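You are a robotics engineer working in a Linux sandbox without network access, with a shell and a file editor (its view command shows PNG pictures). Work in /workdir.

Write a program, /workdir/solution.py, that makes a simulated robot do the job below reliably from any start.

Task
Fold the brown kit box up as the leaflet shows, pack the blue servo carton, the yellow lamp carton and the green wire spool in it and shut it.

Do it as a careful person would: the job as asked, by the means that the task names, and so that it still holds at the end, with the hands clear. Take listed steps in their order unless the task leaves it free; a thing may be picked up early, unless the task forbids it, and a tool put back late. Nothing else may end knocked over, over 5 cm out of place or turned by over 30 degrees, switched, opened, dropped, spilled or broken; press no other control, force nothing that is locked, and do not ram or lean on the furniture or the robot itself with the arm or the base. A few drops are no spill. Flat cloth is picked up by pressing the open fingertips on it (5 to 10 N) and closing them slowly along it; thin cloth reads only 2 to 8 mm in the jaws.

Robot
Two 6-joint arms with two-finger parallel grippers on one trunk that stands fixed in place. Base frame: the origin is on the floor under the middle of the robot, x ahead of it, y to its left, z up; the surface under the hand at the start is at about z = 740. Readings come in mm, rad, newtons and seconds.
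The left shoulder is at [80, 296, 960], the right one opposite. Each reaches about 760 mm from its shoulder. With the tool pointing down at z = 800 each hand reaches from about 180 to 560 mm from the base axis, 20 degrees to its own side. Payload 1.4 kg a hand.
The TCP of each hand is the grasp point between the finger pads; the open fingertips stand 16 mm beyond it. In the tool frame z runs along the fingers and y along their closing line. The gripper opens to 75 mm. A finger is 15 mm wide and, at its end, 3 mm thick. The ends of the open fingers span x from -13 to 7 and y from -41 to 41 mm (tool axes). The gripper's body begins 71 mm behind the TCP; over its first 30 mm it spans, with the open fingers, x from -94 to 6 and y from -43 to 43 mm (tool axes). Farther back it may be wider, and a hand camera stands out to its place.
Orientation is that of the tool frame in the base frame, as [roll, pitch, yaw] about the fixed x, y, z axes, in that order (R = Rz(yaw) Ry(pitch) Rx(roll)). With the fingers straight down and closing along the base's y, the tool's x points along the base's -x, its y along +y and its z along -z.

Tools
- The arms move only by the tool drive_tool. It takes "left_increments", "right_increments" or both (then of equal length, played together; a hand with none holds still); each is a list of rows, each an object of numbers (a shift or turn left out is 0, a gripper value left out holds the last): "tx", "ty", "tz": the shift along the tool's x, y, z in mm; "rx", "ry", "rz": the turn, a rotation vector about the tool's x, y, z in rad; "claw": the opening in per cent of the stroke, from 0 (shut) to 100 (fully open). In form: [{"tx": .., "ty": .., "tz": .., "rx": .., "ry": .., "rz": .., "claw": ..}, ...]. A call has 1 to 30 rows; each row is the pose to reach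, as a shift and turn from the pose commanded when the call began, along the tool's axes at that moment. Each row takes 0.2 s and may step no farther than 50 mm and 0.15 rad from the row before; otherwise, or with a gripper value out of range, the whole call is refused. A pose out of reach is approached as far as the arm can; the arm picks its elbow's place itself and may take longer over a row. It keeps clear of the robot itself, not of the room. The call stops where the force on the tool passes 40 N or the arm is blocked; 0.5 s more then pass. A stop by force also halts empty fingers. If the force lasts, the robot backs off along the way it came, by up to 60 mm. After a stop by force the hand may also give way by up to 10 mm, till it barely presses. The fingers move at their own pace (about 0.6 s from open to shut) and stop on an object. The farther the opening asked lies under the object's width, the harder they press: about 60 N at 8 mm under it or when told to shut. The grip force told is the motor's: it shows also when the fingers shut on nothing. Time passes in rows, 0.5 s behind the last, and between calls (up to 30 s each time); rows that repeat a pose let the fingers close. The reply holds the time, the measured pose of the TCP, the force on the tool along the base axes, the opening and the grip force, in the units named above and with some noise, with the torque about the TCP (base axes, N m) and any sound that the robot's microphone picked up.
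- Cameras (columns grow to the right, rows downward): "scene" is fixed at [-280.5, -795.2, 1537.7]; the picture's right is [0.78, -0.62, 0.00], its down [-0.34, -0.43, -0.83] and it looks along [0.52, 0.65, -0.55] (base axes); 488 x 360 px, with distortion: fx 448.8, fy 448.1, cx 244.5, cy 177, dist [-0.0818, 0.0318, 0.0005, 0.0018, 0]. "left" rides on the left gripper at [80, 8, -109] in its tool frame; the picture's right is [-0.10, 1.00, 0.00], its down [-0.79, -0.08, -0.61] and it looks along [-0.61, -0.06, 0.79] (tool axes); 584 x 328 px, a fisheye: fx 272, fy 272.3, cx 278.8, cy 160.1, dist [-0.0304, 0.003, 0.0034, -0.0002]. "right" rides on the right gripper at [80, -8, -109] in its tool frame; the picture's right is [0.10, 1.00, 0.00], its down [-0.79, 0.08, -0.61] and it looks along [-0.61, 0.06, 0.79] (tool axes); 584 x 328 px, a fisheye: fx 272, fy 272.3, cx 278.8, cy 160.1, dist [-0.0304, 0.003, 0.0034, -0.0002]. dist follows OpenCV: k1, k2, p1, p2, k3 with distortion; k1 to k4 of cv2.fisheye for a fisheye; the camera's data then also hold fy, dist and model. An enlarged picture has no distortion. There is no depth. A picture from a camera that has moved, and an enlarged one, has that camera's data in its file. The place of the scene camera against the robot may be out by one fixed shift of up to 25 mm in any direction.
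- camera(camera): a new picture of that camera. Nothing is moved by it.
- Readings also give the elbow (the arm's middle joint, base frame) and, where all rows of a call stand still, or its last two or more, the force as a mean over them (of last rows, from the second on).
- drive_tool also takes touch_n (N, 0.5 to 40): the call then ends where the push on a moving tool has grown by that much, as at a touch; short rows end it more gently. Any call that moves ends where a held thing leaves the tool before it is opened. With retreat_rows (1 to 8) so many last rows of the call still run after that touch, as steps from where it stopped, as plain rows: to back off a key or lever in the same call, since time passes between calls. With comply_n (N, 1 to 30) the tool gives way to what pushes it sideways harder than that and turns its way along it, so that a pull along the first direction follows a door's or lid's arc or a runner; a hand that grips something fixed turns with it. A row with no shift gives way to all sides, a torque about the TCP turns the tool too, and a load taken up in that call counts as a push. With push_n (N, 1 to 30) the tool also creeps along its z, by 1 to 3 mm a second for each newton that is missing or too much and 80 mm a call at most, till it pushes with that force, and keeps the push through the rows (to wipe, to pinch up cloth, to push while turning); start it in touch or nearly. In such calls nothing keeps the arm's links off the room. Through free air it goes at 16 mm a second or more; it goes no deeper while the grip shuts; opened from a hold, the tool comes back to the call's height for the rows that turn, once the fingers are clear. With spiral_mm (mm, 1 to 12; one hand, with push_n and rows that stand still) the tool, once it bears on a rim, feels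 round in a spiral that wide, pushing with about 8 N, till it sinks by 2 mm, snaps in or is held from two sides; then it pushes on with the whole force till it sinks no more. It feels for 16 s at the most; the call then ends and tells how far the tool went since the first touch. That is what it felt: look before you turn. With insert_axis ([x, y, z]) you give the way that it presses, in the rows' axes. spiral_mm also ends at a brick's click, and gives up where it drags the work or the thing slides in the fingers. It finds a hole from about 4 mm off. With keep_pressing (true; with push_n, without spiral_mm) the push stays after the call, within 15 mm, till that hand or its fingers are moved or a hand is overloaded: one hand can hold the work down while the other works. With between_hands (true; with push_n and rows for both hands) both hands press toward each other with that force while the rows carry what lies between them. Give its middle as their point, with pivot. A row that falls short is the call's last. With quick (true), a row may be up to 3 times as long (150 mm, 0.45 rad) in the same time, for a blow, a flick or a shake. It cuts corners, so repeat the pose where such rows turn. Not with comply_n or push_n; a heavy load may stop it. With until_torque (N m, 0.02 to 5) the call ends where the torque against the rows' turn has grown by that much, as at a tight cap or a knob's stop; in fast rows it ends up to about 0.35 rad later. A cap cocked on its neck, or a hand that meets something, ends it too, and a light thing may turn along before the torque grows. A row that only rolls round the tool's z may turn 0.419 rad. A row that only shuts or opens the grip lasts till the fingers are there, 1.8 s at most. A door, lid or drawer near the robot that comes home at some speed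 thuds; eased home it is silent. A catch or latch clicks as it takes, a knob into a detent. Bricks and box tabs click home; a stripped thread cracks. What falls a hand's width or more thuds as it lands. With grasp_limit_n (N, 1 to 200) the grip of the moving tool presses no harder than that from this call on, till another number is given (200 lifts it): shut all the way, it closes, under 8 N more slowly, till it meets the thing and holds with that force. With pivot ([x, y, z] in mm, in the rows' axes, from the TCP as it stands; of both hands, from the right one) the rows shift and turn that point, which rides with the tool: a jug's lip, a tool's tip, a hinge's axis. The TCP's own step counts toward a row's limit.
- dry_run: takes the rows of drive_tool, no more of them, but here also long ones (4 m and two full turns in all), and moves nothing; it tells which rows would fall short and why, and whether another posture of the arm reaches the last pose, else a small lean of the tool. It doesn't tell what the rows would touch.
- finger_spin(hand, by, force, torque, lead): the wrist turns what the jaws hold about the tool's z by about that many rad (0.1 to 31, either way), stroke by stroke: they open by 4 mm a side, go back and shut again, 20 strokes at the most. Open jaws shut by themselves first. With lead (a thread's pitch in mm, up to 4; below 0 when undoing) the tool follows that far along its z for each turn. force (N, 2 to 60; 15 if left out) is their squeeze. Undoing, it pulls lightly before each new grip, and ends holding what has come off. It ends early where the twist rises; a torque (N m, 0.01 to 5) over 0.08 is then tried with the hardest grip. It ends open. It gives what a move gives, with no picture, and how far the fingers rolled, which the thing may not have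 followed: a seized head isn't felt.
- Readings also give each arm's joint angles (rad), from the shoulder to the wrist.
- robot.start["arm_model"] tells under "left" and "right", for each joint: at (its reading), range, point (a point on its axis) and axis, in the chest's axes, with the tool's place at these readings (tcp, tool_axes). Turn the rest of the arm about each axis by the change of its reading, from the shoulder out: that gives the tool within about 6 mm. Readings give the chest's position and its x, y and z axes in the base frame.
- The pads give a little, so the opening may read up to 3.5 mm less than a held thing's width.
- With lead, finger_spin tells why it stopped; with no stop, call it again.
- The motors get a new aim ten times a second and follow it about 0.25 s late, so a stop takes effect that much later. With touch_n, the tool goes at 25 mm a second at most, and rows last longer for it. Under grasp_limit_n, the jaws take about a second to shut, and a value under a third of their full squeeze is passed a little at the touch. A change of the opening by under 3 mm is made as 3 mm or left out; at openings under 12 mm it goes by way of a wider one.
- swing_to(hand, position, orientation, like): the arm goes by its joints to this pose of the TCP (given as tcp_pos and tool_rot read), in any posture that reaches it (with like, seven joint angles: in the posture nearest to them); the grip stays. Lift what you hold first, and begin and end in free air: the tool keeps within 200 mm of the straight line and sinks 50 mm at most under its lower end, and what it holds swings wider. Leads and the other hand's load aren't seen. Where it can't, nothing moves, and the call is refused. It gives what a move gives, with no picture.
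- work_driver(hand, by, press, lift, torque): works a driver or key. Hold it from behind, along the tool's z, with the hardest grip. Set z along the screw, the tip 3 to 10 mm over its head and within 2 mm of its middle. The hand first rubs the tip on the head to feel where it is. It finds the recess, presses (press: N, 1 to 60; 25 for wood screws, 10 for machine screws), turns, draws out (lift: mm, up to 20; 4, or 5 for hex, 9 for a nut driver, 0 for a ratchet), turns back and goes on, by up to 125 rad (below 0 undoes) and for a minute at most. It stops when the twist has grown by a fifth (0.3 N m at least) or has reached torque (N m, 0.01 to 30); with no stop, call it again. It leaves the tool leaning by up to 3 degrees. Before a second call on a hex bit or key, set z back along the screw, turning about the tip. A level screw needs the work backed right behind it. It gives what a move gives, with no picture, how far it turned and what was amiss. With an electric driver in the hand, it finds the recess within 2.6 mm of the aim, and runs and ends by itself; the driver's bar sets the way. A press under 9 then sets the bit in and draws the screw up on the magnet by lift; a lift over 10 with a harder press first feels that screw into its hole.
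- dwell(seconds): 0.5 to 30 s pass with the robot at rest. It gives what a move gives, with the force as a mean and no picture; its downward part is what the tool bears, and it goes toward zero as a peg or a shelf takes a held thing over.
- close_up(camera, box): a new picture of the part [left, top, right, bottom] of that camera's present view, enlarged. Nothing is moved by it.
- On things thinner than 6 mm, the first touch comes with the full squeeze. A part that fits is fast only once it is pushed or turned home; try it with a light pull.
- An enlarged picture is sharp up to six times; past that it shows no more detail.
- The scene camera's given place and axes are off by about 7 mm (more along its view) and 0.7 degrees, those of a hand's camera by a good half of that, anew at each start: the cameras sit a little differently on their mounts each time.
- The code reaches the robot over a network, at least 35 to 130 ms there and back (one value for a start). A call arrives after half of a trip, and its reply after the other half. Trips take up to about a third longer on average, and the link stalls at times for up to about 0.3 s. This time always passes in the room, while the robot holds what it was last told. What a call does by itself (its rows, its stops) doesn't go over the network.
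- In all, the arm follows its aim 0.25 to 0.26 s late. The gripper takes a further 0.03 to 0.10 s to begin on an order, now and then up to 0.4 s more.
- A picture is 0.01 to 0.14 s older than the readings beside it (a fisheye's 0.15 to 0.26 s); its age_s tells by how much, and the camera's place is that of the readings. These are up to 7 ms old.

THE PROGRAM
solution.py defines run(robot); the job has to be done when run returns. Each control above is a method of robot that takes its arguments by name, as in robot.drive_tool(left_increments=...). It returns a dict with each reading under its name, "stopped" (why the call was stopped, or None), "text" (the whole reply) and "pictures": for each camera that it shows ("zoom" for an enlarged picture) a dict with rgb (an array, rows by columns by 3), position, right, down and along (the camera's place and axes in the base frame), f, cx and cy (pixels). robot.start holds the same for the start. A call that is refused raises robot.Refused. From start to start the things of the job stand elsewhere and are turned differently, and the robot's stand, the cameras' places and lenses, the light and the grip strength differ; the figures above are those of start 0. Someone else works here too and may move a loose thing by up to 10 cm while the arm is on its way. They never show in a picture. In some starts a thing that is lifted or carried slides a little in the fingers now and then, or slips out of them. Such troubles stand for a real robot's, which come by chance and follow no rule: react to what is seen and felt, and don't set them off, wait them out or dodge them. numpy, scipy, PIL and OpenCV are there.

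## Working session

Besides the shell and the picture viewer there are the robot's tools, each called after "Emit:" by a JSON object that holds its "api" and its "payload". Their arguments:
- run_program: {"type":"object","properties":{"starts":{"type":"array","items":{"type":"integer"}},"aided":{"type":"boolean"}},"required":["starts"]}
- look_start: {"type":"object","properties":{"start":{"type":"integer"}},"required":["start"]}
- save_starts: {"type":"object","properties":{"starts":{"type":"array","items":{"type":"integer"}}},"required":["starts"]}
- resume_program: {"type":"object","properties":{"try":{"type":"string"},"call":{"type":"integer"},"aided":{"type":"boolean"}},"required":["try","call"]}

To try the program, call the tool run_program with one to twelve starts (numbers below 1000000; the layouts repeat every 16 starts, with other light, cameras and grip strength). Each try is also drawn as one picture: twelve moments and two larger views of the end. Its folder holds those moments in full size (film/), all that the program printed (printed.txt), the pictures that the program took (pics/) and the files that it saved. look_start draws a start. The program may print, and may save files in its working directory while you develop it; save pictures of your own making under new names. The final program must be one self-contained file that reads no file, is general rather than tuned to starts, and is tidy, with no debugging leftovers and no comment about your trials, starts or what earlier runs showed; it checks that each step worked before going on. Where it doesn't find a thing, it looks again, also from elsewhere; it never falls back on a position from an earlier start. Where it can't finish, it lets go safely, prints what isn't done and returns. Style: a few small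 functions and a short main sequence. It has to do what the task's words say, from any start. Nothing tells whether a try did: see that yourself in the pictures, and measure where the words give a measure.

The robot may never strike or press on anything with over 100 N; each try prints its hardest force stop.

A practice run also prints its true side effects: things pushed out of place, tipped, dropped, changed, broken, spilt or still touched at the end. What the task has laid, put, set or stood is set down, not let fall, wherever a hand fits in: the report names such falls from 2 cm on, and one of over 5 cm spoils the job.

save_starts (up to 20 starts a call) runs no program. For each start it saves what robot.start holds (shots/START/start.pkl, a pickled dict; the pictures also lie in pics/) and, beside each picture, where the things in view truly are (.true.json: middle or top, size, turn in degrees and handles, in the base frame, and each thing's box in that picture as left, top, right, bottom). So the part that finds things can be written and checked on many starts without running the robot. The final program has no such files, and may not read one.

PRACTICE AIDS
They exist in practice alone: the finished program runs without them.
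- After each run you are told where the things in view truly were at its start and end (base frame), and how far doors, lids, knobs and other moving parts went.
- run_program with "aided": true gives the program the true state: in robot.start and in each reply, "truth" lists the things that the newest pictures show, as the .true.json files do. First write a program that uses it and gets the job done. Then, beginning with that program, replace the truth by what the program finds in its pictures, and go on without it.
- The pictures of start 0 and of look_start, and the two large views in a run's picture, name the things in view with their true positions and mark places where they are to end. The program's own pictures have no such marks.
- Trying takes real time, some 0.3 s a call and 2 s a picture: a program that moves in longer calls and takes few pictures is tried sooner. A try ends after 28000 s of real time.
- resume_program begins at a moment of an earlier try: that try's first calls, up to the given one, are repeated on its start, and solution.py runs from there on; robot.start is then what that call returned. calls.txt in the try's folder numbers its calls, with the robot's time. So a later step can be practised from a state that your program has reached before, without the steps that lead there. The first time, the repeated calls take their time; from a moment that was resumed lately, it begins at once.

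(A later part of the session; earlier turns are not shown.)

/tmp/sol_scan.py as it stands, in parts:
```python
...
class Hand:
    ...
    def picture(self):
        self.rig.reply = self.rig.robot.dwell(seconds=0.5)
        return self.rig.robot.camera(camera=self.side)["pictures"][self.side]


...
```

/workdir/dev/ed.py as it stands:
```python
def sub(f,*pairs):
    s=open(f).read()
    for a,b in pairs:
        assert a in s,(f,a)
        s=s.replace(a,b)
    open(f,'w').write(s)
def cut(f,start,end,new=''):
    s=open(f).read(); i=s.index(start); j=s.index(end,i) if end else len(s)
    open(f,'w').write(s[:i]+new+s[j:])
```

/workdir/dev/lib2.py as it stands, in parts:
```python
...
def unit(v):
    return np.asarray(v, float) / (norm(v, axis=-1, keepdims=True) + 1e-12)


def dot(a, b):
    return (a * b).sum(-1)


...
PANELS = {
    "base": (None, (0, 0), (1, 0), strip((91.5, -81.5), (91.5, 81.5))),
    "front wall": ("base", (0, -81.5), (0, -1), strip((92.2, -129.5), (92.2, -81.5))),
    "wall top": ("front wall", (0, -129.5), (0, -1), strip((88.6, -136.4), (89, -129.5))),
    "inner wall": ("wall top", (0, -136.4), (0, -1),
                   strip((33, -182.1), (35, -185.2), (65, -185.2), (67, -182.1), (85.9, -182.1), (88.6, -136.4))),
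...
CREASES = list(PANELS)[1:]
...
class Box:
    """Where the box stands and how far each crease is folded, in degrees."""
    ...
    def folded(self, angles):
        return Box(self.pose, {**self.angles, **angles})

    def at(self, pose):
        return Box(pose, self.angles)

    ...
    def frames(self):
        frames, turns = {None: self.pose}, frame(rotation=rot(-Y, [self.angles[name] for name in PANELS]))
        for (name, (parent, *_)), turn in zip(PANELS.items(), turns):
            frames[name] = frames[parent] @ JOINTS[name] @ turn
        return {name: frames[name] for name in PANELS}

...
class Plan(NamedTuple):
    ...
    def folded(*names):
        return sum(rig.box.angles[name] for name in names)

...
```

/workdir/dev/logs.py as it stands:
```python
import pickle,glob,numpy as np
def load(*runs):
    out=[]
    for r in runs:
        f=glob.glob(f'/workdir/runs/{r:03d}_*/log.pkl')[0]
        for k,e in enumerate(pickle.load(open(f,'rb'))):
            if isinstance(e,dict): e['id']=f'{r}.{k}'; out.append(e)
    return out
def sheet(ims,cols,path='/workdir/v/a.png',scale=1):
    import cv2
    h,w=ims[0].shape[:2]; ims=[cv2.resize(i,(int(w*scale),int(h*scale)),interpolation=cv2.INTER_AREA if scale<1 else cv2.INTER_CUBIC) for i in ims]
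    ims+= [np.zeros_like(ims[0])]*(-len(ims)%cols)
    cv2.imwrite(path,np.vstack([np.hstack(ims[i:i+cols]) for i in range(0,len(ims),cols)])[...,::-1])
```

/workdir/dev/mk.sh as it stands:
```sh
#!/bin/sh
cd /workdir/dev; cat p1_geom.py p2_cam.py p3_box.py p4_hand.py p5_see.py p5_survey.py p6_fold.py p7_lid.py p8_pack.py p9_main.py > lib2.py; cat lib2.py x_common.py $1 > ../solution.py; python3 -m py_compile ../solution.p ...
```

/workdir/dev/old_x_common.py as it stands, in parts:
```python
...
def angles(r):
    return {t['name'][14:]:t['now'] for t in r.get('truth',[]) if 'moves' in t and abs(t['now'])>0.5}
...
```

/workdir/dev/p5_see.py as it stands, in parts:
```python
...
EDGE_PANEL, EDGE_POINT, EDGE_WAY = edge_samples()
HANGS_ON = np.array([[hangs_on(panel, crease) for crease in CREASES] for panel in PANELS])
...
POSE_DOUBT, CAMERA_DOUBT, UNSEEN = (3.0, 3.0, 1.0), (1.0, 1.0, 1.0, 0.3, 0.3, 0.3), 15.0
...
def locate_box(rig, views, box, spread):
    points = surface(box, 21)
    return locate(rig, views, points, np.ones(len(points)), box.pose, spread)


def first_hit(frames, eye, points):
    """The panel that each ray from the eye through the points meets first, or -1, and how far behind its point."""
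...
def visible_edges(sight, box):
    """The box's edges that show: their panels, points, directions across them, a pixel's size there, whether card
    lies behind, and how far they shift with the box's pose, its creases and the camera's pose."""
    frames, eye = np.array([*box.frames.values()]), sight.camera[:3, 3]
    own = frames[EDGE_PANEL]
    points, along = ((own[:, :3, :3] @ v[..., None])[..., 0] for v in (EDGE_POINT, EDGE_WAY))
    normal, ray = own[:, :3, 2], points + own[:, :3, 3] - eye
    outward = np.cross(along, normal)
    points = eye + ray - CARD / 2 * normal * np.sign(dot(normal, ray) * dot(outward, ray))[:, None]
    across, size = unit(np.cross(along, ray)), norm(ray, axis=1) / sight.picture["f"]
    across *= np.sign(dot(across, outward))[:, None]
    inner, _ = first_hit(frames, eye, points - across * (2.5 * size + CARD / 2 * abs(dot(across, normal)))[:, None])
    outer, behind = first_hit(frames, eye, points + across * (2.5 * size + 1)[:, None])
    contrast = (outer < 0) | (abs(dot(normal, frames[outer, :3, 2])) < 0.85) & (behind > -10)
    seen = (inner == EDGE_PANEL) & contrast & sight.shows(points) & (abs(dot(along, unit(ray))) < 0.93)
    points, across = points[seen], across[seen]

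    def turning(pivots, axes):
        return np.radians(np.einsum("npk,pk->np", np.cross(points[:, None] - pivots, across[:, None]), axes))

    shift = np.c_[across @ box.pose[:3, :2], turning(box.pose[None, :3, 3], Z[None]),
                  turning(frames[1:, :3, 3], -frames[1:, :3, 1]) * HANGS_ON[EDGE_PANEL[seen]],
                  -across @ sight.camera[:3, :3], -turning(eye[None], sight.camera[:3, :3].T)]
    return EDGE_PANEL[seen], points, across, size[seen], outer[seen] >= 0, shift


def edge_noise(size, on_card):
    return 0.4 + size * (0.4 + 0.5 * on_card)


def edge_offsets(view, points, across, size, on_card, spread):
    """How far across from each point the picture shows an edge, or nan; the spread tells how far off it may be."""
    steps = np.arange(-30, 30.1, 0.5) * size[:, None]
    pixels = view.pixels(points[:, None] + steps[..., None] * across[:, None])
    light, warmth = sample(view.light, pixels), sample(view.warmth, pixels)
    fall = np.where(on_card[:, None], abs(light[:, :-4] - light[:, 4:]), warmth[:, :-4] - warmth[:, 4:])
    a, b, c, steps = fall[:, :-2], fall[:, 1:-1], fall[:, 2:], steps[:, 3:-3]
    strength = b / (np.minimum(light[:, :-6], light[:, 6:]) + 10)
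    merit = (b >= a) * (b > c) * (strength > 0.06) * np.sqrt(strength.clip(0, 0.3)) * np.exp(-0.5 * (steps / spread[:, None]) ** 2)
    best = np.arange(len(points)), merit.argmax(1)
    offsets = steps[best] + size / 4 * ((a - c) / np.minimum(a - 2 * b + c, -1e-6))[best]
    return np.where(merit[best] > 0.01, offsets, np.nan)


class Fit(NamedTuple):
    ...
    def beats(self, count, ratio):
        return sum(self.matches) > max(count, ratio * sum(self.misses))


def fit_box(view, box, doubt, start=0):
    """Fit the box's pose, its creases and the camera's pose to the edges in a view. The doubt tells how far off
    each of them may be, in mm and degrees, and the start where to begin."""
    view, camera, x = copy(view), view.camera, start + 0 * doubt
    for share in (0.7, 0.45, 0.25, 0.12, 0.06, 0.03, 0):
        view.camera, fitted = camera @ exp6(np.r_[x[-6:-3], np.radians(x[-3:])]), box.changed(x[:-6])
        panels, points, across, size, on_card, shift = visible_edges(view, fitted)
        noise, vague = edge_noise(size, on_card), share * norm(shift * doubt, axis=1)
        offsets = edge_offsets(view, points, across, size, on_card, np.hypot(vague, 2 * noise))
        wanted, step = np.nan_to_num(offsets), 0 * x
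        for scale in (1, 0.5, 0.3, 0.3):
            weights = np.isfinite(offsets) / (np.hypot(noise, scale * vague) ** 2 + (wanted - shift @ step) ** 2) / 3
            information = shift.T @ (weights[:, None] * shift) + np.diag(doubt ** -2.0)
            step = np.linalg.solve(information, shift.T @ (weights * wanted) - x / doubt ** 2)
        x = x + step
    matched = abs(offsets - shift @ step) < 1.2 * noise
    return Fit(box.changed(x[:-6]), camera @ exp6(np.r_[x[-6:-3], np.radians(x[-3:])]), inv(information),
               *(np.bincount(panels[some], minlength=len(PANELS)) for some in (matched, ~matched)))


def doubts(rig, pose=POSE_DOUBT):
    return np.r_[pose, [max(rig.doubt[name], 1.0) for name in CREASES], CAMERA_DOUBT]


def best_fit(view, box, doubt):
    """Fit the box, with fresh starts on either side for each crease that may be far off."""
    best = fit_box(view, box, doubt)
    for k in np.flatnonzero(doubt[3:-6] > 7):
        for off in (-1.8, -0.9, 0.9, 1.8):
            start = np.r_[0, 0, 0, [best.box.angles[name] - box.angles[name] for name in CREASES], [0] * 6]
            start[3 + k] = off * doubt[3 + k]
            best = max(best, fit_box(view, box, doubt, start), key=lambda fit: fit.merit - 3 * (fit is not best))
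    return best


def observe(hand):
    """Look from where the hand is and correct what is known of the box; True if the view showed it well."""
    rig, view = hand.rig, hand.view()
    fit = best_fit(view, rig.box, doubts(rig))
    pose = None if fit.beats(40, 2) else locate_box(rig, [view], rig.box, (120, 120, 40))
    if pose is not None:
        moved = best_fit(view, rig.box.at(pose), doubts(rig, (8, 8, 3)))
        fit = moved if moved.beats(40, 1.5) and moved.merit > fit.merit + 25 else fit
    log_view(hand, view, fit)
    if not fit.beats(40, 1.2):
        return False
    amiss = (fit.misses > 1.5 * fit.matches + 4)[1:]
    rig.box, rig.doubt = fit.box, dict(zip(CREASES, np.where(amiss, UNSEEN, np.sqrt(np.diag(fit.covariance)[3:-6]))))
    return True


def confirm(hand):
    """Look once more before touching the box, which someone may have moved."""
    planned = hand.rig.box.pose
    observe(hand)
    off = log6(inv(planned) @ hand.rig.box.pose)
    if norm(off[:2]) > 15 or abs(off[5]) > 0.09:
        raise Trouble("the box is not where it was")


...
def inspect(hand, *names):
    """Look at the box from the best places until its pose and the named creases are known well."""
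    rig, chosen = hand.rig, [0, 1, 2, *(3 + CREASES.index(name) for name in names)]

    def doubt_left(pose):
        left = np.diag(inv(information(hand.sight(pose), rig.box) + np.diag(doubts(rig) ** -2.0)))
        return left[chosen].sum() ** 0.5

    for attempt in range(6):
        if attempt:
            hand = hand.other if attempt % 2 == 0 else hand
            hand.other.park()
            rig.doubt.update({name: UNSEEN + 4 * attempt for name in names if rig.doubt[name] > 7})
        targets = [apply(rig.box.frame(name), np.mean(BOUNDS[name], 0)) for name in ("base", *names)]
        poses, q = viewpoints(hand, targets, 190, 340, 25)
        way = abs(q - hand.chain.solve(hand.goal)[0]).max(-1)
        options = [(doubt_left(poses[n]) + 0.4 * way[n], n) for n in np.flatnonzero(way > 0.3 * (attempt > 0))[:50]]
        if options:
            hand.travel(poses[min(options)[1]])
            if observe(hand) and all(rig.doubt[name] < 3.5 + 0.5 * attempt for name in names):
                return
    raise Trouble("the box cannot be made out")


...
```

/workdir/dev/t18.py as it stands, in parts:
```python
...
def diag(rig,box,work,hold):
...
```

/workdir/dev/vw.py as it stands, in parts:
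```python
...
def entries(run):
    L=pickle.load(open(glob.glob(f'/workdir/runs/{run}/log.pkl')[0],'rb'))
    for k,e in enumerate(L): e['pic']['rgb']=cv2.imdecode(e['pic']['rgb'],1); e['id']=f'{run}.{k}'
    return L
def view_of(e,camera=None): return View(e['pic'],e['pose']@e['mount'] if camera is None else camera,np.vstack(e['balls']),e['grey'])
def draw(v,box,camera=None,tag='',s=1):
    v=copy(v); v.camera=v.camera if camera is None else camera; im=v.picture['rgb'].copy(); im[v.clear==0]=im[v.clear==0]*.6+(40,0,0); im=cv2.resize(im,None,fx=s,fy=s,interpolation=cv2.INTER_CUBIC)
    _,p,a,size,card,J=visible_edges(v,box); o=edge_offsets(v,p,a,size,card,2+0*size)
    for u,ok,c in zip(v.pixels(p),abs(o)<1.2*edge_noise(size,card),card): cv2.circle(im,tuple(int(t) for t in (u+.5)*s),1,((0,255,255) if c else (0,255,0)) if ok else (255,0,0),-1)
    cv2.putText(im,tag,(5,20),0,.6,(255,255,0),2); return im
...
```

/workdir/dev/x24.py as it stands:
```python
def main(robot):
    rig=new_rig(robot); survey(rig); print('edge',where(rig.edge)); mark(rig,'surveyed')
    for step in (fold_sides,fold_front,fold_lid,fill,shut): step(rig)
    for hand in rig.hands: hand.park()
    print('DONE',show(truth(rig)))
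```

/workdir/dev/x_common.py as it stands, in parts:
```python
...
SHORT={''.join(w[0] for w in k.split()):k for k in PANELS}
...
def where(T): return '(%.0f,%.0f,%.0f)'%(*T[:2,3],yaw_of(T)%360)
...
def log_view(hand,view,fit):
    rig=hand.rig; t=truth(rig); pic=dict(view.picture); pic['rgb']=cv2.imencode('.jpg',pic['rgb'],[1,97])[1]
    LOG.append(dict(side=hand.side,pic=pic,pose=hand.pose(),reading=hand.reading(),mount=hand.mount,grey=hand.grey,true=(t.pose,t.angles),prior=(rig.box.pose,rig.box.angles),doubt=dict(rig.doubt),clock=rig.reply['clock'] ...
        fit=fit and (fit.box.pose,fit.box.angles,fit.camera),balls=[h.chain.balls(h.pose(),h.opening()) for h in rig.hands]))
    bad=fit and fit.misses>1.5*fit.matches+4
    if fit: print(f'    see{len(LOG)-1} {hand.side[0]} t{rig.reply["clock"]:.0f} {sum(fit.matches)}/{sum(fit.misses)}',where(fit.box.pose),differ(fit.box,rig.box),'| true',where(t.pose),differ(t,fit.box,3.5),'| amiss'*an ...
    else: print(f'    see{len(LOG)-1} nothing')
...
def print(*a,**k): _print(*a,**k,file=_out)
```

```bash
cd /workdir/dev; export OMP_NUM_THREADS=1; cp p5_see.py old_see_059.py; cat ed.py; cat > e1.py <<'E'
from ed import *
sub('p5_see.py',
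('''    steps = np.arange(-30, 30.1, 0.5) * size[:, None]
''','''    reach = np.ceil(min(30, 2 + 2.5 * np.max(spread / size, initial=0)))
    steps = np.arange(-reach, reach + 0.1, 0.5) * size[:, None]
'''),
('''    strength = b / (np.minimum(light[:, :-6], light[:, 6:]) + 10)
    merit = (b >= a) * (b > c) * (strength > 0.06) * np.sqrt(strength.clip(0, 0.3)) * np.exp(-0.5 * (steps / spread[:, None]) ** 2)
''','''    strength = b / (np.minimum(light[:, :-6], light[:, 6:]) + 10) / (1 + on_card[:, None])
    merit = (b >= a) * (b > c) * (strength > 0.055) * np.sqrt(strength.clip(0, 0.25)) * np.exp(-0.5 * (steps / spread[:, None]) ** 2)
'''),
('''def fit_box(view, box, doubt, start=0):
    """Fit the box's pose, its creases and the camera's pose to the edges in a view. The doubt tells how far off
    each of them may be, in mm and degrees, and the start where to begin."""
    view, camera, x = copy(view), view.camera, start + 0 * doubt
    for share in (0.7, 0.45, 0.25, 0.12, 0.06, 0.03, 0):
''','''def fit_box(view, box, doubt, shares=(0.7, 0.45, 0.25, 0.12, 0.06, 0.03, 0)):
    """Fit the box's pose, its creases and the camera's pose to the edges in a view. The doubt tells how far off
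    each of them may be, in mm and degrees, and the shares how much of that is searched in each round."""
    view, camera, x = copy(view), view.camera, 0 * doubt
    for share in shares:
'''))
cut('p5_see.py','def best_fit','def observe','''def agreement(view, box):
    """How well the box's edges lie on those of the picture."""
    _, points, across, size, on_card, _ = visible_edges(view, box)
    near = 1.5 * edge_noise(size, on_card)
    return np.where(abs(edge_offsets(view, points, across, size, on_card, near)) < near, 1, -0.6).sum()


def best_fit(view, box, doubt):
    """Fit the box, then try each crease that may be far off at all its angles."""
    best, view = fit_box(view, box, doubt), copy(view)
    for name in np.array(CREASES)[doubt[3:-6] > 10]:
        view.camera, angles = best.camera, np.arange(-20, 161, 3.0)
        scores = [agreement(view, best.box.folded({name: angle})) - abs(angle - box.angles[name]) / 25 for angle in angles]
        other = fit_box(view, best.box.folded({name: angles[np.argmax(scores)]}), doubt, (0.2, 0.1, 0.05, 0.03, 0))
        best = other if other.merit > best.merit + 2 else best
    return best


''')
E
python e1.py; ./mk.sh x24.py; cat > an34.py <<'E'
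"""replay reviews: logged priors, and priors with one crease far off"""
from vw import *
import time
rng=np.random.default_rng(0); SH={v:k for k,v in SHORT.items()}
tot=np.zeros(3,int); t0=time.time()
for run in sys.argv[2:]:
    L=entries(run)
    for k,e in enumerate(L):
        names=[n for n in CREASES if e['doubt'][n]>=15]
        if not e['fit'] or not names or len(names)>4: continue
        true=L[min(k+1,len(L)-1)]['true'][1] if L[min(k+1,len(L)-1)]['clock']-e['clock']<8 else e['true'][1]
        v=view_of(e); prior=Box(*e['prior'])
        if sys.argv[1]=='off': prior=prior.folded({names[0]:np.clip(true.get(names[0],0)+rng.choice((-1,1))*rng.uniform(20,60),0,110)})
        f=best_fit(v,prior,np.r_[POSE_DOUBT,[max(e['doubt'][n],1) for n in CREASES],CAMERA_DOUBT]); out=''
        for n in names:
            j=list(PANELS).index(n); sd=np.sqrt(f.covariance[2+j,2+j]); sure=sd<3.5 and not f.misses[j]>1.5*f.matches[j]+4 and f.beats(40,1.2); err=f.box.angles[n]-true.get(n,0)
            tot[0 if sure and abs(err)<6 else 2 if sure else 1]+=1
            if not sure or abs(err)>=6: out+=f" {SH[n]} {'WRONG' if sure else '?'} p{prior.angles[n]:.0f} f{f.box.angles[n]:.0f} t{true.get(n,0):.0f} sd{sd:.1f} {f.matches[j]}/{f.misses[j]};"
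        if out: print(e['id'],f'{sum(f.matches)}/{sum(f.misses)}',out)
print(tot,time.time()-t0)
E
python an34.py log 058_start2 058_start3 058_start10 > a.out & python an34.py off 058_start2 058_start3 058_start10 > b.out; wait; cat a.out; echo; cat b.out
```

```text
def sub(f,*pairs):
    s=open(f).read()
    for a,b in pairs:
        assert a in s,(f,a)
        s=s.replace(a,b)
    open(f,'w').write(s)
def cut(f,start,end,new=''):
    s=open(f).read(); i=s.index(start); j=s.index(end,i) if end else len(s)
    open(f,'w').write(s[:i]+new+s[j:])
058_start2.23 28/110  rs ? p61 f95 t20 sd1.3 9/37;
058_start2.25 67/125  rs ? p61 f39 t20 sd2.2 9/43;
058_start2.36 69/85  ls ? p15 f73 t26 sd15.0 0/0;
058_start3.26 59/40  ls WRONG p19 f0 t28 sd3.1 25/3;
058_start3.33 159/86  ls ? p86 f54 t86 sd6.3 20/25;
058_start3.36 185/16  lbe ? p86 f58 t59 sd15.0 0/0;
058_start3.47 207/20  rs ? p80 f165 t84 sd12.2 16/0; rbe ? p86 f109 t1 sd15.0 0/0;
058_start3.52 132/47  rbe ? p87 f-2 t1 sd15.0 0/0;
058_start3.53 162/17  rbe ? p87 f87 t1 sd15.0 0/0;
058_start3.54 206/9  rbe ? p87 f88 t1 sd15.0 0/0;
058_start3.58 238/18  rbe ? p98 f103 t1 sd15.0 0/0;
058_start3.61 187/17  rbe ? p104 f46 t1 sd15.0 0/0;
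058_start3.62 130/79  wt ? p7 f-6 t1 sd3.8 1/1;
058_start3.64 168/18  rbe ? p83 f55 t1 sd15.0 0/0;
058_start3.65 196/67  wt ? p8 f13 t14 sd3.8 1/0;
058_start3.67 170/18  rbe ? p83 f46 t1 sd15.0 0/0;
058_start3.68 157/194  wt ? p22 f30 t24 sd5.4 0/2;
058_start3.70 174/17  rbe ? p89 f19 t1 sd15.0 0/0;
058_start3.71 145/165  wt ? p31 f82 t32 sd15.0 0/0;
058_start3.74 196/79  fw ? p48 f-3 t8 sd1.4 3/11; iw WRONG p45 f12 t24 sd3.0 13/6;
058_start3.77 236/105  iw ? p30 f26 t24 sd3.3 2/30;
058_start3.78 163/18  iw WRONG p18 f-16 t24 sd2.9 13/1; rbe ? p104 f86 t1 sd9.2 4/3;
058_start3.79 152/29  fw WRONG p48 f30 t7 sd1.6 6/4; iw ? p45 f88 t24 sd7.5 38/10;
058_start3.81 173/18  fw WRONG p27 f-5 t7 sd1.2 2/3; iw WRONG p48 f4 t24 sd2.7 31/2; rbe ? p101 f160 t1 sd15.0 0/0;
058_start3.82 222/43  fw WRONG p48 f-4 t7 sd1.3 3/6; iw WRONG p45 f13 t24 sd2.9 18/10;
058_start10.24 159/63  ls ? p33 f60 t44 sd0.9 18/34;
058_start10.44 214/15  lf ? p-0 f3 t0 sd7.1 5/0;
058_start10.46 217/17  lf ? p4 f2 t0 sd5.0 14/1; rlw ? p-0 f1 t0 sd4.8 3/0;
058_start10.47 238/15  lbe ? p79 f79 t78 sd15.0 0/0;
058_start10.52 158/30  lfe WRONG p86 f83 t58 sd1.5 9/16;
058_start10.55 255/36  lfe ? p82 f66 t58 sd6.3 10/5;
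058_start10.57 190/31  wt ? p9 f14 t15 sd3.8 1/0;
058_start10.64 240/54  lfe ? p59 f60 t83 sd13.1 8/5;
058_start10.69 249/52  iw ? p90 f90 t92 sd15.0 0/0;
058_start10.70 195/18  iw ? p90 f0 t92 sd3.8 7/0; lfe ? p72 f82 t90 sd15.0 0/0;
058_start10.71 214/68  lfe ? p72 f72 t90 sd15.0 0/0;
058_start10.72 236/23  lfe ? p72 f58 t90 sd15.0 0/0;
058_start10.73 228/57  lfe ? p72 f72 t90 sd15.0 0/0;
058_start10.74 237/28  lfe ? p72 f58 t90 sd15.0 0/0;
058_start10.75 117/83  lf WRONG p26 f73 t38 sd2.0 20/30; lfe ? p72 f73 t90 sd15.0 0/0;
058_start10.76 139/86  l ? p0 f0 t0 sd15.0 0/0; lfe WRONG p72 f79 t90 sd2.4 2/4;
058_start10.77 168/87  l ? p0 f0 t0 sd15.0 0/0; rs ? p89 f82 t90 sd5.7 25/20; lfe ? p79 f79 t90 sd15.0 0/0;
058_start10.78 191/74  lfe ? p79 f79 t90 sd15.0 0/0;
058_start10.79 133/24  rs ? p93 f93 t90 sd15.0 0/0; lfe ? p79 f79 t90 sd15.0 0/0;
058_start10.80 230/116  l WRONG p23 f53 t67 sd1.8 20/17; lfe ? p79 f31 t90 sd15.0 0/0;
058_start10.81 212/185  lfe ? p79 f94 t90 sd15.0 0/0;
058_start10.82 80/24  iw ? p94 f94 t92 sd15.0 0/0; lfe ? p79 f79 t90 sd15.0 0/0;
058_start10.83 262/48  bw WRONG p43 f6 t17 sd1.2 8/0; lfe ? p79 f79 t90 sd15.0 0/0;
058_start10.84 240/167  lfe ? p79 f79 t90 sd15.0 0/0;
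058_start10.85 99/4  wt ? p83 f82 t88 sd15.0 0/0; lfe ? p79 f79 t90 sd15.0 0/0;
058_start10.86 207/138  wt ? p83 f82 t88 sd3.5 1/25; bw ? p43 f25 t15 sd1.4 3/16; l WRONG p23 f46 t71 sd1.6 22/17; lfe ? p79 f79 t90 sd14.9 3/0;
[95 58 14] 144.6940815448761

058_start2.23 29/110  rs ? p69 f96 t20 sd1.3 9/37;
058_start2.25 63/144  rs ? p62 f55 t20 sd1.1 9/32;
058_start2.27 62/67  rs ? p104 f94 t51 sd2.1 6/37;
058_start2.36 70/85  ls ? p81 f73 t26 sd15.0 0/0;
058_start3.26 59/40  ls WRONG p69 f-4 t28 sd3.0 25/3;
058_start3.33 117/59  ls ? p29 f85 t86 sd15.0 0/0;
058_start3.52 159/47  rbe ? p0 f-5 t1 sd5.2 3/2;
058_start3.53 162/17  rbe ? p0 f0 t1 sd15.0 0/0;
058_start3.54 206/9  rbe ? p27 f28 t1 sd15.0 0/0;
058_start3.58 240/18  rbe ? p29 f41 t1 sd4.2 2/0;
058_start3.61 187/17  rbe ? p104 f46 t1 sd15.0 0/0;
058_start3.62 129/82  wt ? p48 f-9 t1 sd3.8 1/1;
058_start3.64 167/19  rbe ? p0 f0 t1 sd15.0 0/0;
058_start3.65 193/69  wt ? p60 f12 t14 sd3.8 1/0;
058_start3.67 169/19  rbe ? p0 f0 t1 sd15.0 0/0;
058_start3.68 158/193  wt ? p0 f29 t24 sd5.5 1/1;
058_start3.70 173/18  rbe ? p0 f0 t1 sd15.0 0/0;
058_start3.71 146/167  wt ? p0 f-5 t32 sd15.0 0/1;
058_start3.74 206/47  fw WRONG p0 f-5 t8 sd1.6 0/0; iw ? p45 f115 t24 sd3.5 14/9;
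058_start3.77 236/104  iw ? p0 f13 t24 sd3.8 3/28;
058_start3.78 157/24  iw ? p48 f152 t24 sd15.0 11/9; rbe WRONG p104 f142 t1 sd1.7 7/8;
058_start3.79 159/25  fw WRONG p56 f30 t7 sd1.6 8/2; iw ? p45 f89 t24 sd6.5 40/10;
058_start3.81 158/15  iw WRONG p48 f129 t24 sd3.1 20/4; rbe ? p101 f160 t1 sd15.0 0/0;
058_start3.82 221/43  fw WRONG p28 f-4 t7 sd1.3 3/6; iw WRONG p45 f12 t24 sd2.8 18/10;
058_start10.20 116/61  rs ? p45 f43 t84 sd4.0 24/30;
058_start10.22 161/80  ls WRONG p83 f99 t26 sd1.0 26/13;
058_start10.24 166/62  ls WRONG p74 f64 t44 sd0.7 33/23;
058_start10.25 52/103  ls ? p6 f27 t44 sd3.7 24/4;
058_start10.33 195/76  lbe ? p86 f76 t59 sd1.5 6/15;
058_start10.44 212/17  lf ? p57 f57 t0 sd15.0 2/1;
058_start10.46 217/17  lf ? p4 f2 t0 sd5.0 14/1; rlw ? p-0 f1 t0 sd4.8 3/0;
058_start10.47 238/15  lbe ? p55 f55 t78 sd15.0 0/0;
058_start10.52 160/27  lfe WRONG p86 f81 t58 sd1.4 10/15;
058_start10.55 256/36  lfe ? p82 f64 t58 sd6.6 10/5;
058_start10.57 194/28  wt ? p0 f13 t15 sd3.8 1/0;
058_start10.60 175/120  wt ? p51 f75 t26 sd3.6 0/0;
058_start10.63 158/38  fw WRONG p94 f41 t50 sd1.1 0/0; iw ? p45 f36 t44 sd4.2 44/13;
058_start10.64 242/55  lfe ? p41 f45 t83 sd3.7 9/6;
058_start10.69 246/57  iw ? p90 f84 t92 sd15.0 0/0;
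058_start10.70 195/18  iw ? p47 f0 t92 sd3.8 7/0; lfe ? p72 f82 t90 sd15.0 0/0;
058_start10.71 213/38  lfe ? p72 f55 t90 sd15.0 0/7;
058_start10.72 225/31  lfe ? p110 f104 t90 sd4.1 6/3;
058_start10.73 228/57  lfe ? p72 f72 t90 sd15.0 0/0;
058_start10.74 236/30  lfe ? p110 f104 t90 sd4.1 6/2;
058_start10.75 105/102  lf ? p94 f99 t38 sd1.4 48/16; lfe ? p72 f73 t90 sd15.0 0/0;
058_start10.76 139/86  l ? p0 f0 t0 sd15.0 0/0; lfe WRONG p72 f79 t90 sd2.4 2/4;
058_start10.77 168/87  l ? p37 f37 t0 sd15.0 0/0; rs ? p89 f82 t90 sd5.7 25/20; lfe ? p79 f79 t90 sd15.0 0/0;
058_start10.78 191/76  lfe ? p79 f79 t90 sd15.0 0/0;
058_start10.79 133/24  rs ? p55 f55 t90 sd15.0 0/0; lfe ? p79 f79 t90 sd15.0 0/0;
058_start10.80 143/86  bw WRONG p0 f88 t14 sd1.6 0/0; l ? p23 f-4 t67 sd1.9 5/23; lfe ? p79 f79 t90 sd15.0 0/0;
058_start10.81 215/182  lfe ? p59 f94 t90 sd15.0 0/0;
058_start10.82 80/24  iw ? p110 f109 t92 sd15.0 0/0; lfe ? p79 f79 t90 sd15.0 0/0;
058_start10.83 266/43  bw WRONG p43 f6 t17 sd1.2 8/0; lfe ? p79 f79 t90 sd15.0 0/0;
058_start10.84 240/166  lfe ? p110 f154 t90 sd9.5 2/0;
058_start10.85 99/4  wt ? p52 f52 t88 sd15.0 0/0; lfe ? p79 f79 t90 sd15.0 0/0;
058_start10.86 252/94  wt ? p50 f77 t88 sd3.5 1/22; bw WRONG p43 f5 t15 sd1.2 25/4; lfe ? p79 f91 t90 sd15.0 1/0;
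[91 61 15] 145.6439414024353
```

```bash
cd /workdir/dev; export OMP_NUM_THREADS=1; cat > e1.py <<'E'
from ed import *
cut('p5_see.py','def best_fit','def confirm','''def best_fit(view, box, doubt):
    """Fit the box; a crease that may be far off is first left out of it, then tried at all its angles."""
    view, vague, angles = copy(view), doubt[3:-6] > 10, np.arange(-20, 161, 3.0)
    first = fit_box(view, box, doubt, ~HANGS_ON[:, vague].any(1))
    if not vague.any():
        return first
    view.camera, found = first.camera, first.box
    for name in np.array(CREASES)[vague]:
        scores = [agreement(view, found.folded({name: angle})) - min(abs(angle - box.angles[name]) / 5, 5) for angle in angles]
        found = found.folded({name: angles[np.argmax(scores)]})
    return max(fit_box(view, found, doubt, shares=(0.3, 0.15, 0.07, 0.03, 0)), fit_box(view, box, doubt), key=lambda fit: fit.merit)


def make_out(rig, view):
    """The best fit of the box to a view, where it was or else where it has got to."""
    fit = best_fit(view, rig.box, doubts(rig))
    pose = None if fit.beats(40, 4) else locate_box(rig, [view], rig.box, (120, 120, 40))
    if pose is None:
        return fit
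    moved = best_fit(view, rig.box.at(pose), doubts(rig, (8, 8, 3)))
    return moved if moved.beats(40, 1.5) and moved.merit > fit.merit + 15 else fit


def doubts_left(rig, fit):
    """How far off each crease may still be after a fit."""
    amiss = (fit.misses > 1.5 * fit.matches + 4)[1:]
    unproven = (doubts(rig)[3:-6] > 10) & (fit.matches @ HANGS_ON < np.maximum(8, 1.5 * fit.misses @ HANGS_ON))
    return dict(zip(CREASES, np.where(amiss | unproven, UNSEEN, np.sqrt(np.diag(fit.covariance)[3:-6]))))


def observe(hand):
    """Look from where the hand is and correct what is known of the box; True if the view showed it well."""
    rig, view = hand.rig, hand.view()
    fit = make_out(rig, view)
    log_view(hand, view, fit)
    if not fit.beats(40, 1.2):
        return False
    rig.doubt = doubts_left(rig, fit)
    rig.box = fit.box.folded({name: rig.box.angles[name] for name in CREASES if rig.doubt[name] > 10})
    return True


''')
sub('p5_see.py',('def fit_box(view, box, doubt, shares=','def fit_box(view, box, doubt, used=np.ones(len(PANELS), bool), shares='),
('weights = np.isfinite(offsets) / (','weights = (np.isfinite(offsets) & used[panels]) / ('),
('each of them may be, in mm and degrees, and the shares how much of that is searched in each round.','each of them may be, in mm and degrees, and the shares how much of that each round searches.'))
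E
python e1.py; ./mk.sh x24.py; cat > an34.py <<'E'
"""replay reviews: logged priors, and priors with one crease far off"""
from vw import *
import time,types
rng=np.random.default_rng(0); SH={v:k for k,v in SHORT.items()}
tot=np.zeros(3,int); t0=time.time()
for run in sys.argv[2:]:
    L=entries(run); last={}
    for k,e in enumerate(L):
        names=[n for n in CREASES if e['doubt'][n]>=15 and (k==0 or L[k-1]['fit'] is None or abs(L[k-1]['fit'][1][n]-e['prior'][1][n])>.01 or last.get(n)==k-1 and e['clock']-L[k-1]['clock']<13 and L[k-1]['doubt'][n]>=15 and 0)]
        if not e['fit'] or not names or len(names)>4: continue
        true=L[min(k+1,len(L)-1)]['true'][1] if L[min(k+1,len(L)-1)]['clock']-e['clock']<8 else e['true'][1]
        v=view_of(e); prior=Box(*e['prior'])
        if sys.argv[1]=='off': prior=prior.folded({names[0]:np.clip(true.get(names[0],0)+rng.choice((-1,1))*rng.uniform(20,50),0,110)})
        rig=types.SimpleNamespace(box=prior,doubt={n:e['doubt'][n] if n in names else min(3,e['doubt'][n]) for n in CREASES},random=rng)
        f=make_out(rig,v); D=doubts_left(rig,f); out=''
        for n in names:
            j=list(PANELS).index(n); sd=D[n]; sure=sd<3.5 and f.beats(40,1.2); err=f.box.angles[n]-true.get(n,0)
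            tot[0 if sure and abs(err)<6 else 2 if sure else 1]+=1
            if not sure or abs(err)>=6: out+=f" {SH[n]} {'WRONG' if sure else '?'} p{prior.angles[n]:.0f} f{f.box.angles[n]:.0f} t{true.get(n,0):.0f} sd{sd:.1f} {f.matches[j]}/{f.misses[j]};"
        if out: print(e['id'][4:],f'{sum(f.matches)}/{sum(f.misses)}',out)
print(tot,time.time()-t0)
E
python an34.py log 058_start2 058_start3 058_start10 > a.out & python an34.py off 058_start2 058_start3 058_start10 > b.out; wait; cat a.out; echo; cat b.out
```

```text
start2.27 110/40  rs ? p61 f52 t51 sd15.0 22/22;
start2.44 120/69  ls ? p86 f86 t86 sd15.0 37/16;
start3.19 115/49  rs ? p61 f53 t52 sd15.0 23/21;
start3.22 144/51  rs ? p86 f85 t84 sd15.0 30/27;
start3.28 87/56  rs ? p85 f84 t84 sd15.0 21/28;
start3.33 121/54  ls ? p86 f86 t86 sd15.0 0/0;
start3.51 200/55  rs ? p83 f84 t84 sd15.0 52/4;
start3.62 168/55  wt ? p7 f-1 t1 sd3.5 1/1;
start3.65 194/70  wt ? p8 f13 t14 sd3.8 1/0;
start3.68 274/70  wt ? p22 f21 t24 sd3.6 2/0;
start3.74 159/105  fw WRONG p48 f-4 t8 sd1.6 0/0; iw WRONG p45 f117 t24 sd3.3 18/7;
start3.79 154/40  fw WRONG p48 f27 t7 sd2.2 9/9; iw ? p45 f153 t24 sd13.6 28/3;
start3.82 215/74  fw ? p48 f-3 t7 sd15.0 3/6; iw WRONG p45 f11 t24 sd2.8 19/9;
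start10.17 117/59  rs ? p61 f53 t51 sd15.0 21/21;
start10.24 157/64  ls ? p33 f60 t44 sd15.0 17/34;
start10.33 199/76  lbe ? p86 f60 t59 sd15.0 9/9;
start10.52 168/22  lfe ? p86 f55 t58 sd15.0 11/10;
start10.57 192/31  wt ? p9 f13 t15 sd3.8 1/0;
start10.66 161/75  iw ? p45 f56 t52 sd15.0 23/30;
start10.69 247/53  iw ? p90 f90 t92 sd15.0 0/0;
start10.77 166/87  rs ? p89 f74 t90 sd15.0 25/19;
start10.80 247/117  bw WRONG p43 f7 t14 sd1.9 16/2;
start10.83 261/49  bw WRONG p43 f6 t17 sd1.2 8/0;
start10.86 204/160  bw ? p43 f27 t15 sd15.0 6/16; l ? p23 f43 t71 sd15.0 20/22;
[63 22  6] 196.07413029670715

start2.27 109/41  rs ? p4 f52 t51 sd15.0 21/23;
start2.44 116/69  ls ? p110 f86 t86 sd15.0 36/17;
start3.19 115/49  rs ? p83 f53 t52 sd15.0 23/21;
start3.22 143/52  rs ? p62 f84 t84 sd15.0 30/27;
start3.26 58/42  ls WRONG p62 f-3 t28 sd3.2 25/3;
start3.28 58/27  rs ? p110 f110 t84 sd15.0 0/0;
start3.33 154/92  ls ? p49 f52 t86 sd15.0 20/25;
start3.44 175/48  rs ? p110 f80 t76 sd15.0 12/27;
start3.51 198/57  rs ? p110 f84 t84 sd15.0 52/4;
start3.62 168/54  wt ? p29 f-2 t1 sd3.5 1/1;
start3.65 193/69  wt ? p43 f13 t14 sd3.8 1/0;
start3.68 274/70  wt ? p0 f21 t24 sd3.6 2/0;
start3.74 173/89  fw WRONG p0 f-6 t8 sd1.7 0/0; iw ? p45 f115 t24 sd3.5 14/9;
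start3.79 194/67  iw ? p45 f34 t24 sd15.0 9/46;
start3.82 213/76  fw ? p0 f-4 t7 sd15.0 3/6; iw WRONG p45 f12 t24 sd2.9 18/10;
start10.17 117/59  rs ? p30 f53 t51 sd15.0 21/21;
start10.20 110/86  rs ? p46 f27 t84 sd15.0 14/39;
start10.24 162/66  ls WRONG p74 f64 t44 sd0.7 32/24;
start10.33 202/72  lbe ? p86 f60 t59 sd15.0 10/8;
start10.57 195/28  wt ? p0 f13 t15 sd3.8 1/0;
start10.66 157/76  iw ? p45 f57 t52 sd15.0 23/30;
start10.69 247/55  iw ? p90 f90 t92 sd15.0 0/0;
start10.77 173/82  rs ? p44 f33 t90 sd15.0 24/20;
start10.80 141/116  bw ? p0 f72 t14 sd15.0 0/5; l ? p23 f18 t67 sd15.0 6/40;
start10.83 260/49  bw WRONG p50 f5 t17 sd1.2 8/0;
start10.86 263/93  bw WRONG p49 f6 t15 sd1.2 26/4;
[62 23  6] 187.17523169517517
```

```bash
cd /workdir/dev; export OMP_NUM_THREADS=1; cat > an35.py <<'E'
from vw import *
import types
ims=[]; rng=np.random.default_rng(0)
for a in sys.argv[1:]:
    run,ks=a.split(':'); L=entries(run)
    for k in map(int,ks.split(',')):
        e=L[k]; v=view_of(e); true=L[min(k+1,len(L)-1)]['true'] if L[min(k+1,len(L)-1)]['clock']-e['clock']<8 else e['true']
        f=fit_box(v,Box(*true),np.r_[8,8,2,[2]*len(CREASES),CAMERA_DOUBT]); ims.append(draw(v,f.box,f.camera,e['id']+f' {sum(f.matches)}/{sum(f.misses)}'))
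sheet(ims,2,scale=1.2)
E
python an35.py 058_start3:26,22 058_start10:24,86
```

```text
(no output)
```

View /workdir/v/a.png

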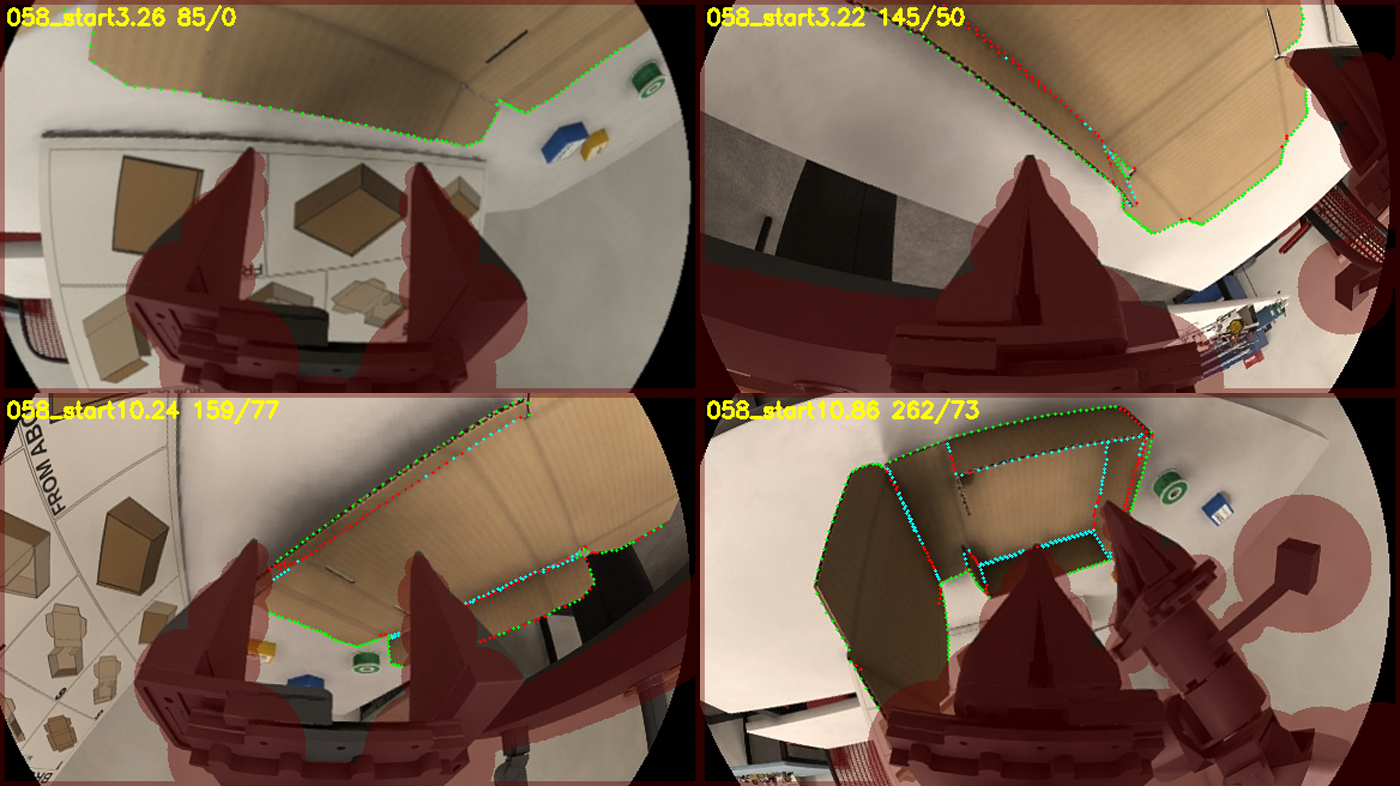

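```bash
cd /workdir/dev; export OMP_NUM_THREADS=1; cat > e1.py <<'E'
from ed import *
sub('p5_see.py',('contrast = (outer < 0) | (abs(dot(normal, frames[outer, :3, 2])) < 0.85) & (behind > -10)','contrast = (outer < 0) | (behind > 8)'),
('''def doubts(rig, pose=POSE_DOUBT):
    return np.r_[pose, [max(rig.doubt[name], 1.0) for name in CREASES], CAMERA_DOUBT]''',
'''def doubts(rig):
    """How far off the box's pose, its creases and a camera's pose may be. While a crease is in doubt, so is the pose."""
    creases = np.maximum([rig.doubt[name] for name in CREASES], 1.0)
    return np.r_[np.array(POSE_DOUBT) * (3 if creases.max() > 10 else 1), creases, CAMERA_DOUBT]'''),
('doubts(rig, (8, 8, 3)))','np.r_[9, 9, 3, doubts(rig)[3:]])'))
E
python e1.py; ./mk.sh x24.py; python an34.py log 058_start2 058_start3 058_start10 > a.out & python an34.py off 058_start2 058_start3 058_start10 > b.out; wait; cat a.out; echo; cat b.out
```

```text
start2.19 136/127  rs ? p21 f21 t20 sd1.3 7/0;
start2.23 18/174  rs ? p61 f66 t20 sd15.0 3/31;
start2.25 153/209  rs ? p61 f24 t20 sd15.0 27/20;
start2.44 93/45  ls ? p86 f86 t86 sd15.0 26/1;
start3.36 140/81  lbe ? p86 f60 t59 sd15.0 7/2;
start3.51 100/47  rs ? p83 f83 t84 sd15.0 23/3;
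start3.62 129/72  wt ? p7 f-2 t1 sd3.7 1/1;
start3.65 124/76  wt ? p8 f12 t14 sd4.0 1/0;
start3.68 230/106  wt ? p22 f21 t24 sd3.7 2/0;
start3.74 113/120  fw ? p48 f-4 t8 sd15.0 0/0; iw ? p45 f56 t24 sd15.0 14/28;
start3.79 98/60  fw ? p48 f25 t7 sd15.0 9/25; iw ? p45 f18 t24 sd4.1 39/12;
start3.82 168/95  fw ? p48 f-3 t7 sd15.0 2/6; iw WRONG p45 f12 t24 sd2.9 19/9;
start10.24 134/113  ls ? p33 f45 t44 sd1.1 24/6;
start10.33 162/21  lbe ? p86 f60 t59 sd15.0 7/0;
start10.52 102/7  lfe WRONG p86 f81 t58 sd1.4 9/6;
start10.57 117/40  wt ? p9 f14 t15 sd3.9 1/0;
start10.60 153/38  wt ? p23 f28 t26 sd3.5 2/0;
start10.63 158/58  iw ? p45 f115 t44 sd15.0 0/0;
start10.66 121/22  iw WRONG p45 f58 t52 sd2.9 24/5;
start10.69 179/47  iw ? p90 f90 t92 sd15.0 0/0;
start10.77 82/7  rs ? p89 f93 t90 sd15.0 0/0;
start10.80 164/57  bw WRONG p43 f8 t14 sd2.3 13/3; l ? p23 f64 t67 sd15.0 4/21;
start10.83 155/24  bw WRONG p43 f5 t17 sd1.3 8/0;
start10.86 148/75  bw WRONG p43 f5 t15 sd1.3 14/0; l ? p23 f71 t71 sd15.0 4/19;
[62 23  6] 232.17867279052734

start2.19 135/128  rs ? p0 f21 t20 sd1.3 7/0;
start2.23 18/174  rs ? p61 f66 t20 sd15.0 3/31;
start2.25 160/211  rs ? p0 f23 t20 sd15.0 27/20;
start2.30 109/95  rs ? p39 f87 t85 sd0.7 16/1;
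start2.36 56/108  ls ? p49 f60 t26 sd15.0 6/25;
start2.44 98/42  ls ? p50 f86 t86 sd15.0 26/1;
start3.36 143/92  lbe ? p86 f73 t59 sd15.0 8/12;
start3.51 99/48  rs ? p110 f83 t84 sd15.0 23/3;
start3.62 129/72  wt ? p0 f-2 t1 sd3.7 1/1;
start3.65 124/76  wt ? p0 f12 t14 sd4.0 1/0;
start3.68 230/106  wt ? p0 f21 t24 sd3.7 2/0;
start3.74 117/110  fw ? p52 f-1 t8 sd15.0 3/6; iw ? p45 f10 t24 sd3.1 13/7;
start3.79 83/23  fw WRONG p0 f28 t7 sd2.3 6/9; iw ? p45 f149 t24 sd14.2 28/3;
start3.82 168/95  fw ? p53 f-3 t7 sd15.0 2/6; iw WRONG p45 f12 t24 sd2.9 19/9;
start10.20 92/97  rs ? p38 f79 t84 sd15.0 5/21;
start10.33 162/21  lbe ? p86 f60 t59 sd15.0 7/0;
start10.52 103/7  lfe WRONG p86 f81 t58 sd1.4 9/6;
start10.57 117/40  wt ? p47 f14 t15 sd3.9 1/0;
start10.60 153/39  wt ? p0 f29 t26 sd3.5 2/0;
start10.63 159/58  iw ? p45 f115 t44 sd15.0 0/0;
start10.66 123/22  iw WRONG p45 f58 t52 sd2.9 24/5;
start10.69 179/69  iw ? p90 f91 t92 sd15.0 0/0;
start10.80 98/66  bw ? p61 f77 t14 sd15.0 0/0; l ? p23 f12 t67 sd15.0 5/38;
start10.83 155/24  bw WRONG p0 f5 t17 sd1.3 8/0;
start10.86 91/55  bw ? p0 f82 t15 sd15.0 0/4; l ? p23 f9 t71 sd15.0 0/0;
[61 25  5] 224.37409377098083
```

```bash
cd /workdir/dev; export OMP_NUM_THREADS=1; cat > e1.py <<'E'
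from ed import *
sub('p5_see.py',('contrast = (outer < 0) | (behind > 8)','contrast = (outer < 0) | (behind * abs(dot(unit(ray), frames[outer, :3, 2])) > 7)'),
('inner, _ = first_hit(','inner, depth = first_hit('),
('seen = (inner == EDGE_PANEL) & contrast &','seen = ((inner == EDGE_PANEL) | (depth > 8)) & contrast &'),
('< 3.5 + 0.5 * attempt','< 4.5 + 0.5 * attempt'))
sub('an34.py',('sd<3.5','sd<4.5'))
E
python e1.py; ./mk.sh x24.py; python an34.py log 058_start2 058_start3 058_start10 > a.out & python an34.py off 058_start2 058_start3 058_start10 > b.out; wait; cat a.out; echo; cat b.out
```

```text
start2.44 104/48  ls ? p86 f86 t86 sd15.0 28/1;
start3.51 97/33  rs ? p83 f83 t84 sd15.0 23/3;
start3.74 70/95  fw ? p48 f-9 t8 sd15.0 3/8; iw ? p45 f151 t24 sd15.0 7/4;
start3.79 98/23  fw WRONG p48 f29 t7 sd2.2 8/3; iw ? p45 f136 t24 sd4.5 29/6;
start3.82 137/76  fw ? p48 f-3 t7 sd15.0 1/0; iw ? p45 f56 t24 sd15.0 19/28;
start10.52 106/4  lfe ? p86 f59 t58 sd15.0 7/2;
start10.66 84/25  iw WRONG p45 f58 t52 sd3.0 21/7;
start10.69 156/63  fw WRONG p90 f79 t89 sd0.8 22/10; iw ? p90 f90 t92 sd15.0 0/0;
start10.80 179/30  bw WRONG p43 f6 t14 sd2.1 16/0;
start10.83 169/28  bw WRONG p43 f8 t17 sd1.3 6/2;
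start10.86 157/45  bw WRONG p43 f5 t15 sd1.3 14/0;
[76  9  6] 119.22108864784241

start2.25 176/96  rs WRONG p59 f44 t20 sd0.5 35/6;
start2.44 95/48  ls ? p110 f86 t86 sd15.0 27/1;
start3.26 63/30  ls WRONG p63 f19 t28 sd4.0 26/2;
start3.33 149/56  ls ? p110 f90 t86 sd15.0 21/11;
start3.51 97/33  rs ? p61 f83 t84 sd15.0 23/3;
start3.74 134/81  iw WRONG p45 f-5 t24 sd2.7 17/11;
start3.79 127/23  fw WRONG p31 f19 t7 sd2.4 38/8; iw WRONG p45 f31 t24 sd4.3 20/8;
start3.82 137/76  fw ? p48 f-3 t7 sd15.0 1/0; iw ? p45 f56 t24 sd15.0 19/28;
start10.52 106/4  lfe ? p86 f59 t58 sd15.0 7/2;
start10.66 85/21  iw WRONG p45 f58 t52 sd2.9 21/7;
start10.69 146/70  fw WRONG p110 f80 t89 sd0.7 20/14; iw ? p90 f91 t92 sd15.0 0/0;
start10.80 178/31  bw WRONG p41 f6 t14 sd2.1 16/0;
start10.83 135/24  bw ? p0 f4 t17 sd15.0 8/0; l ? p23 f-22 t71 sd15.0 0/1;
start10.86 163/44  bw WRONG p53 f5 t15 sd1.3 14/0;
[73  9  9] 121.41096997261047
```

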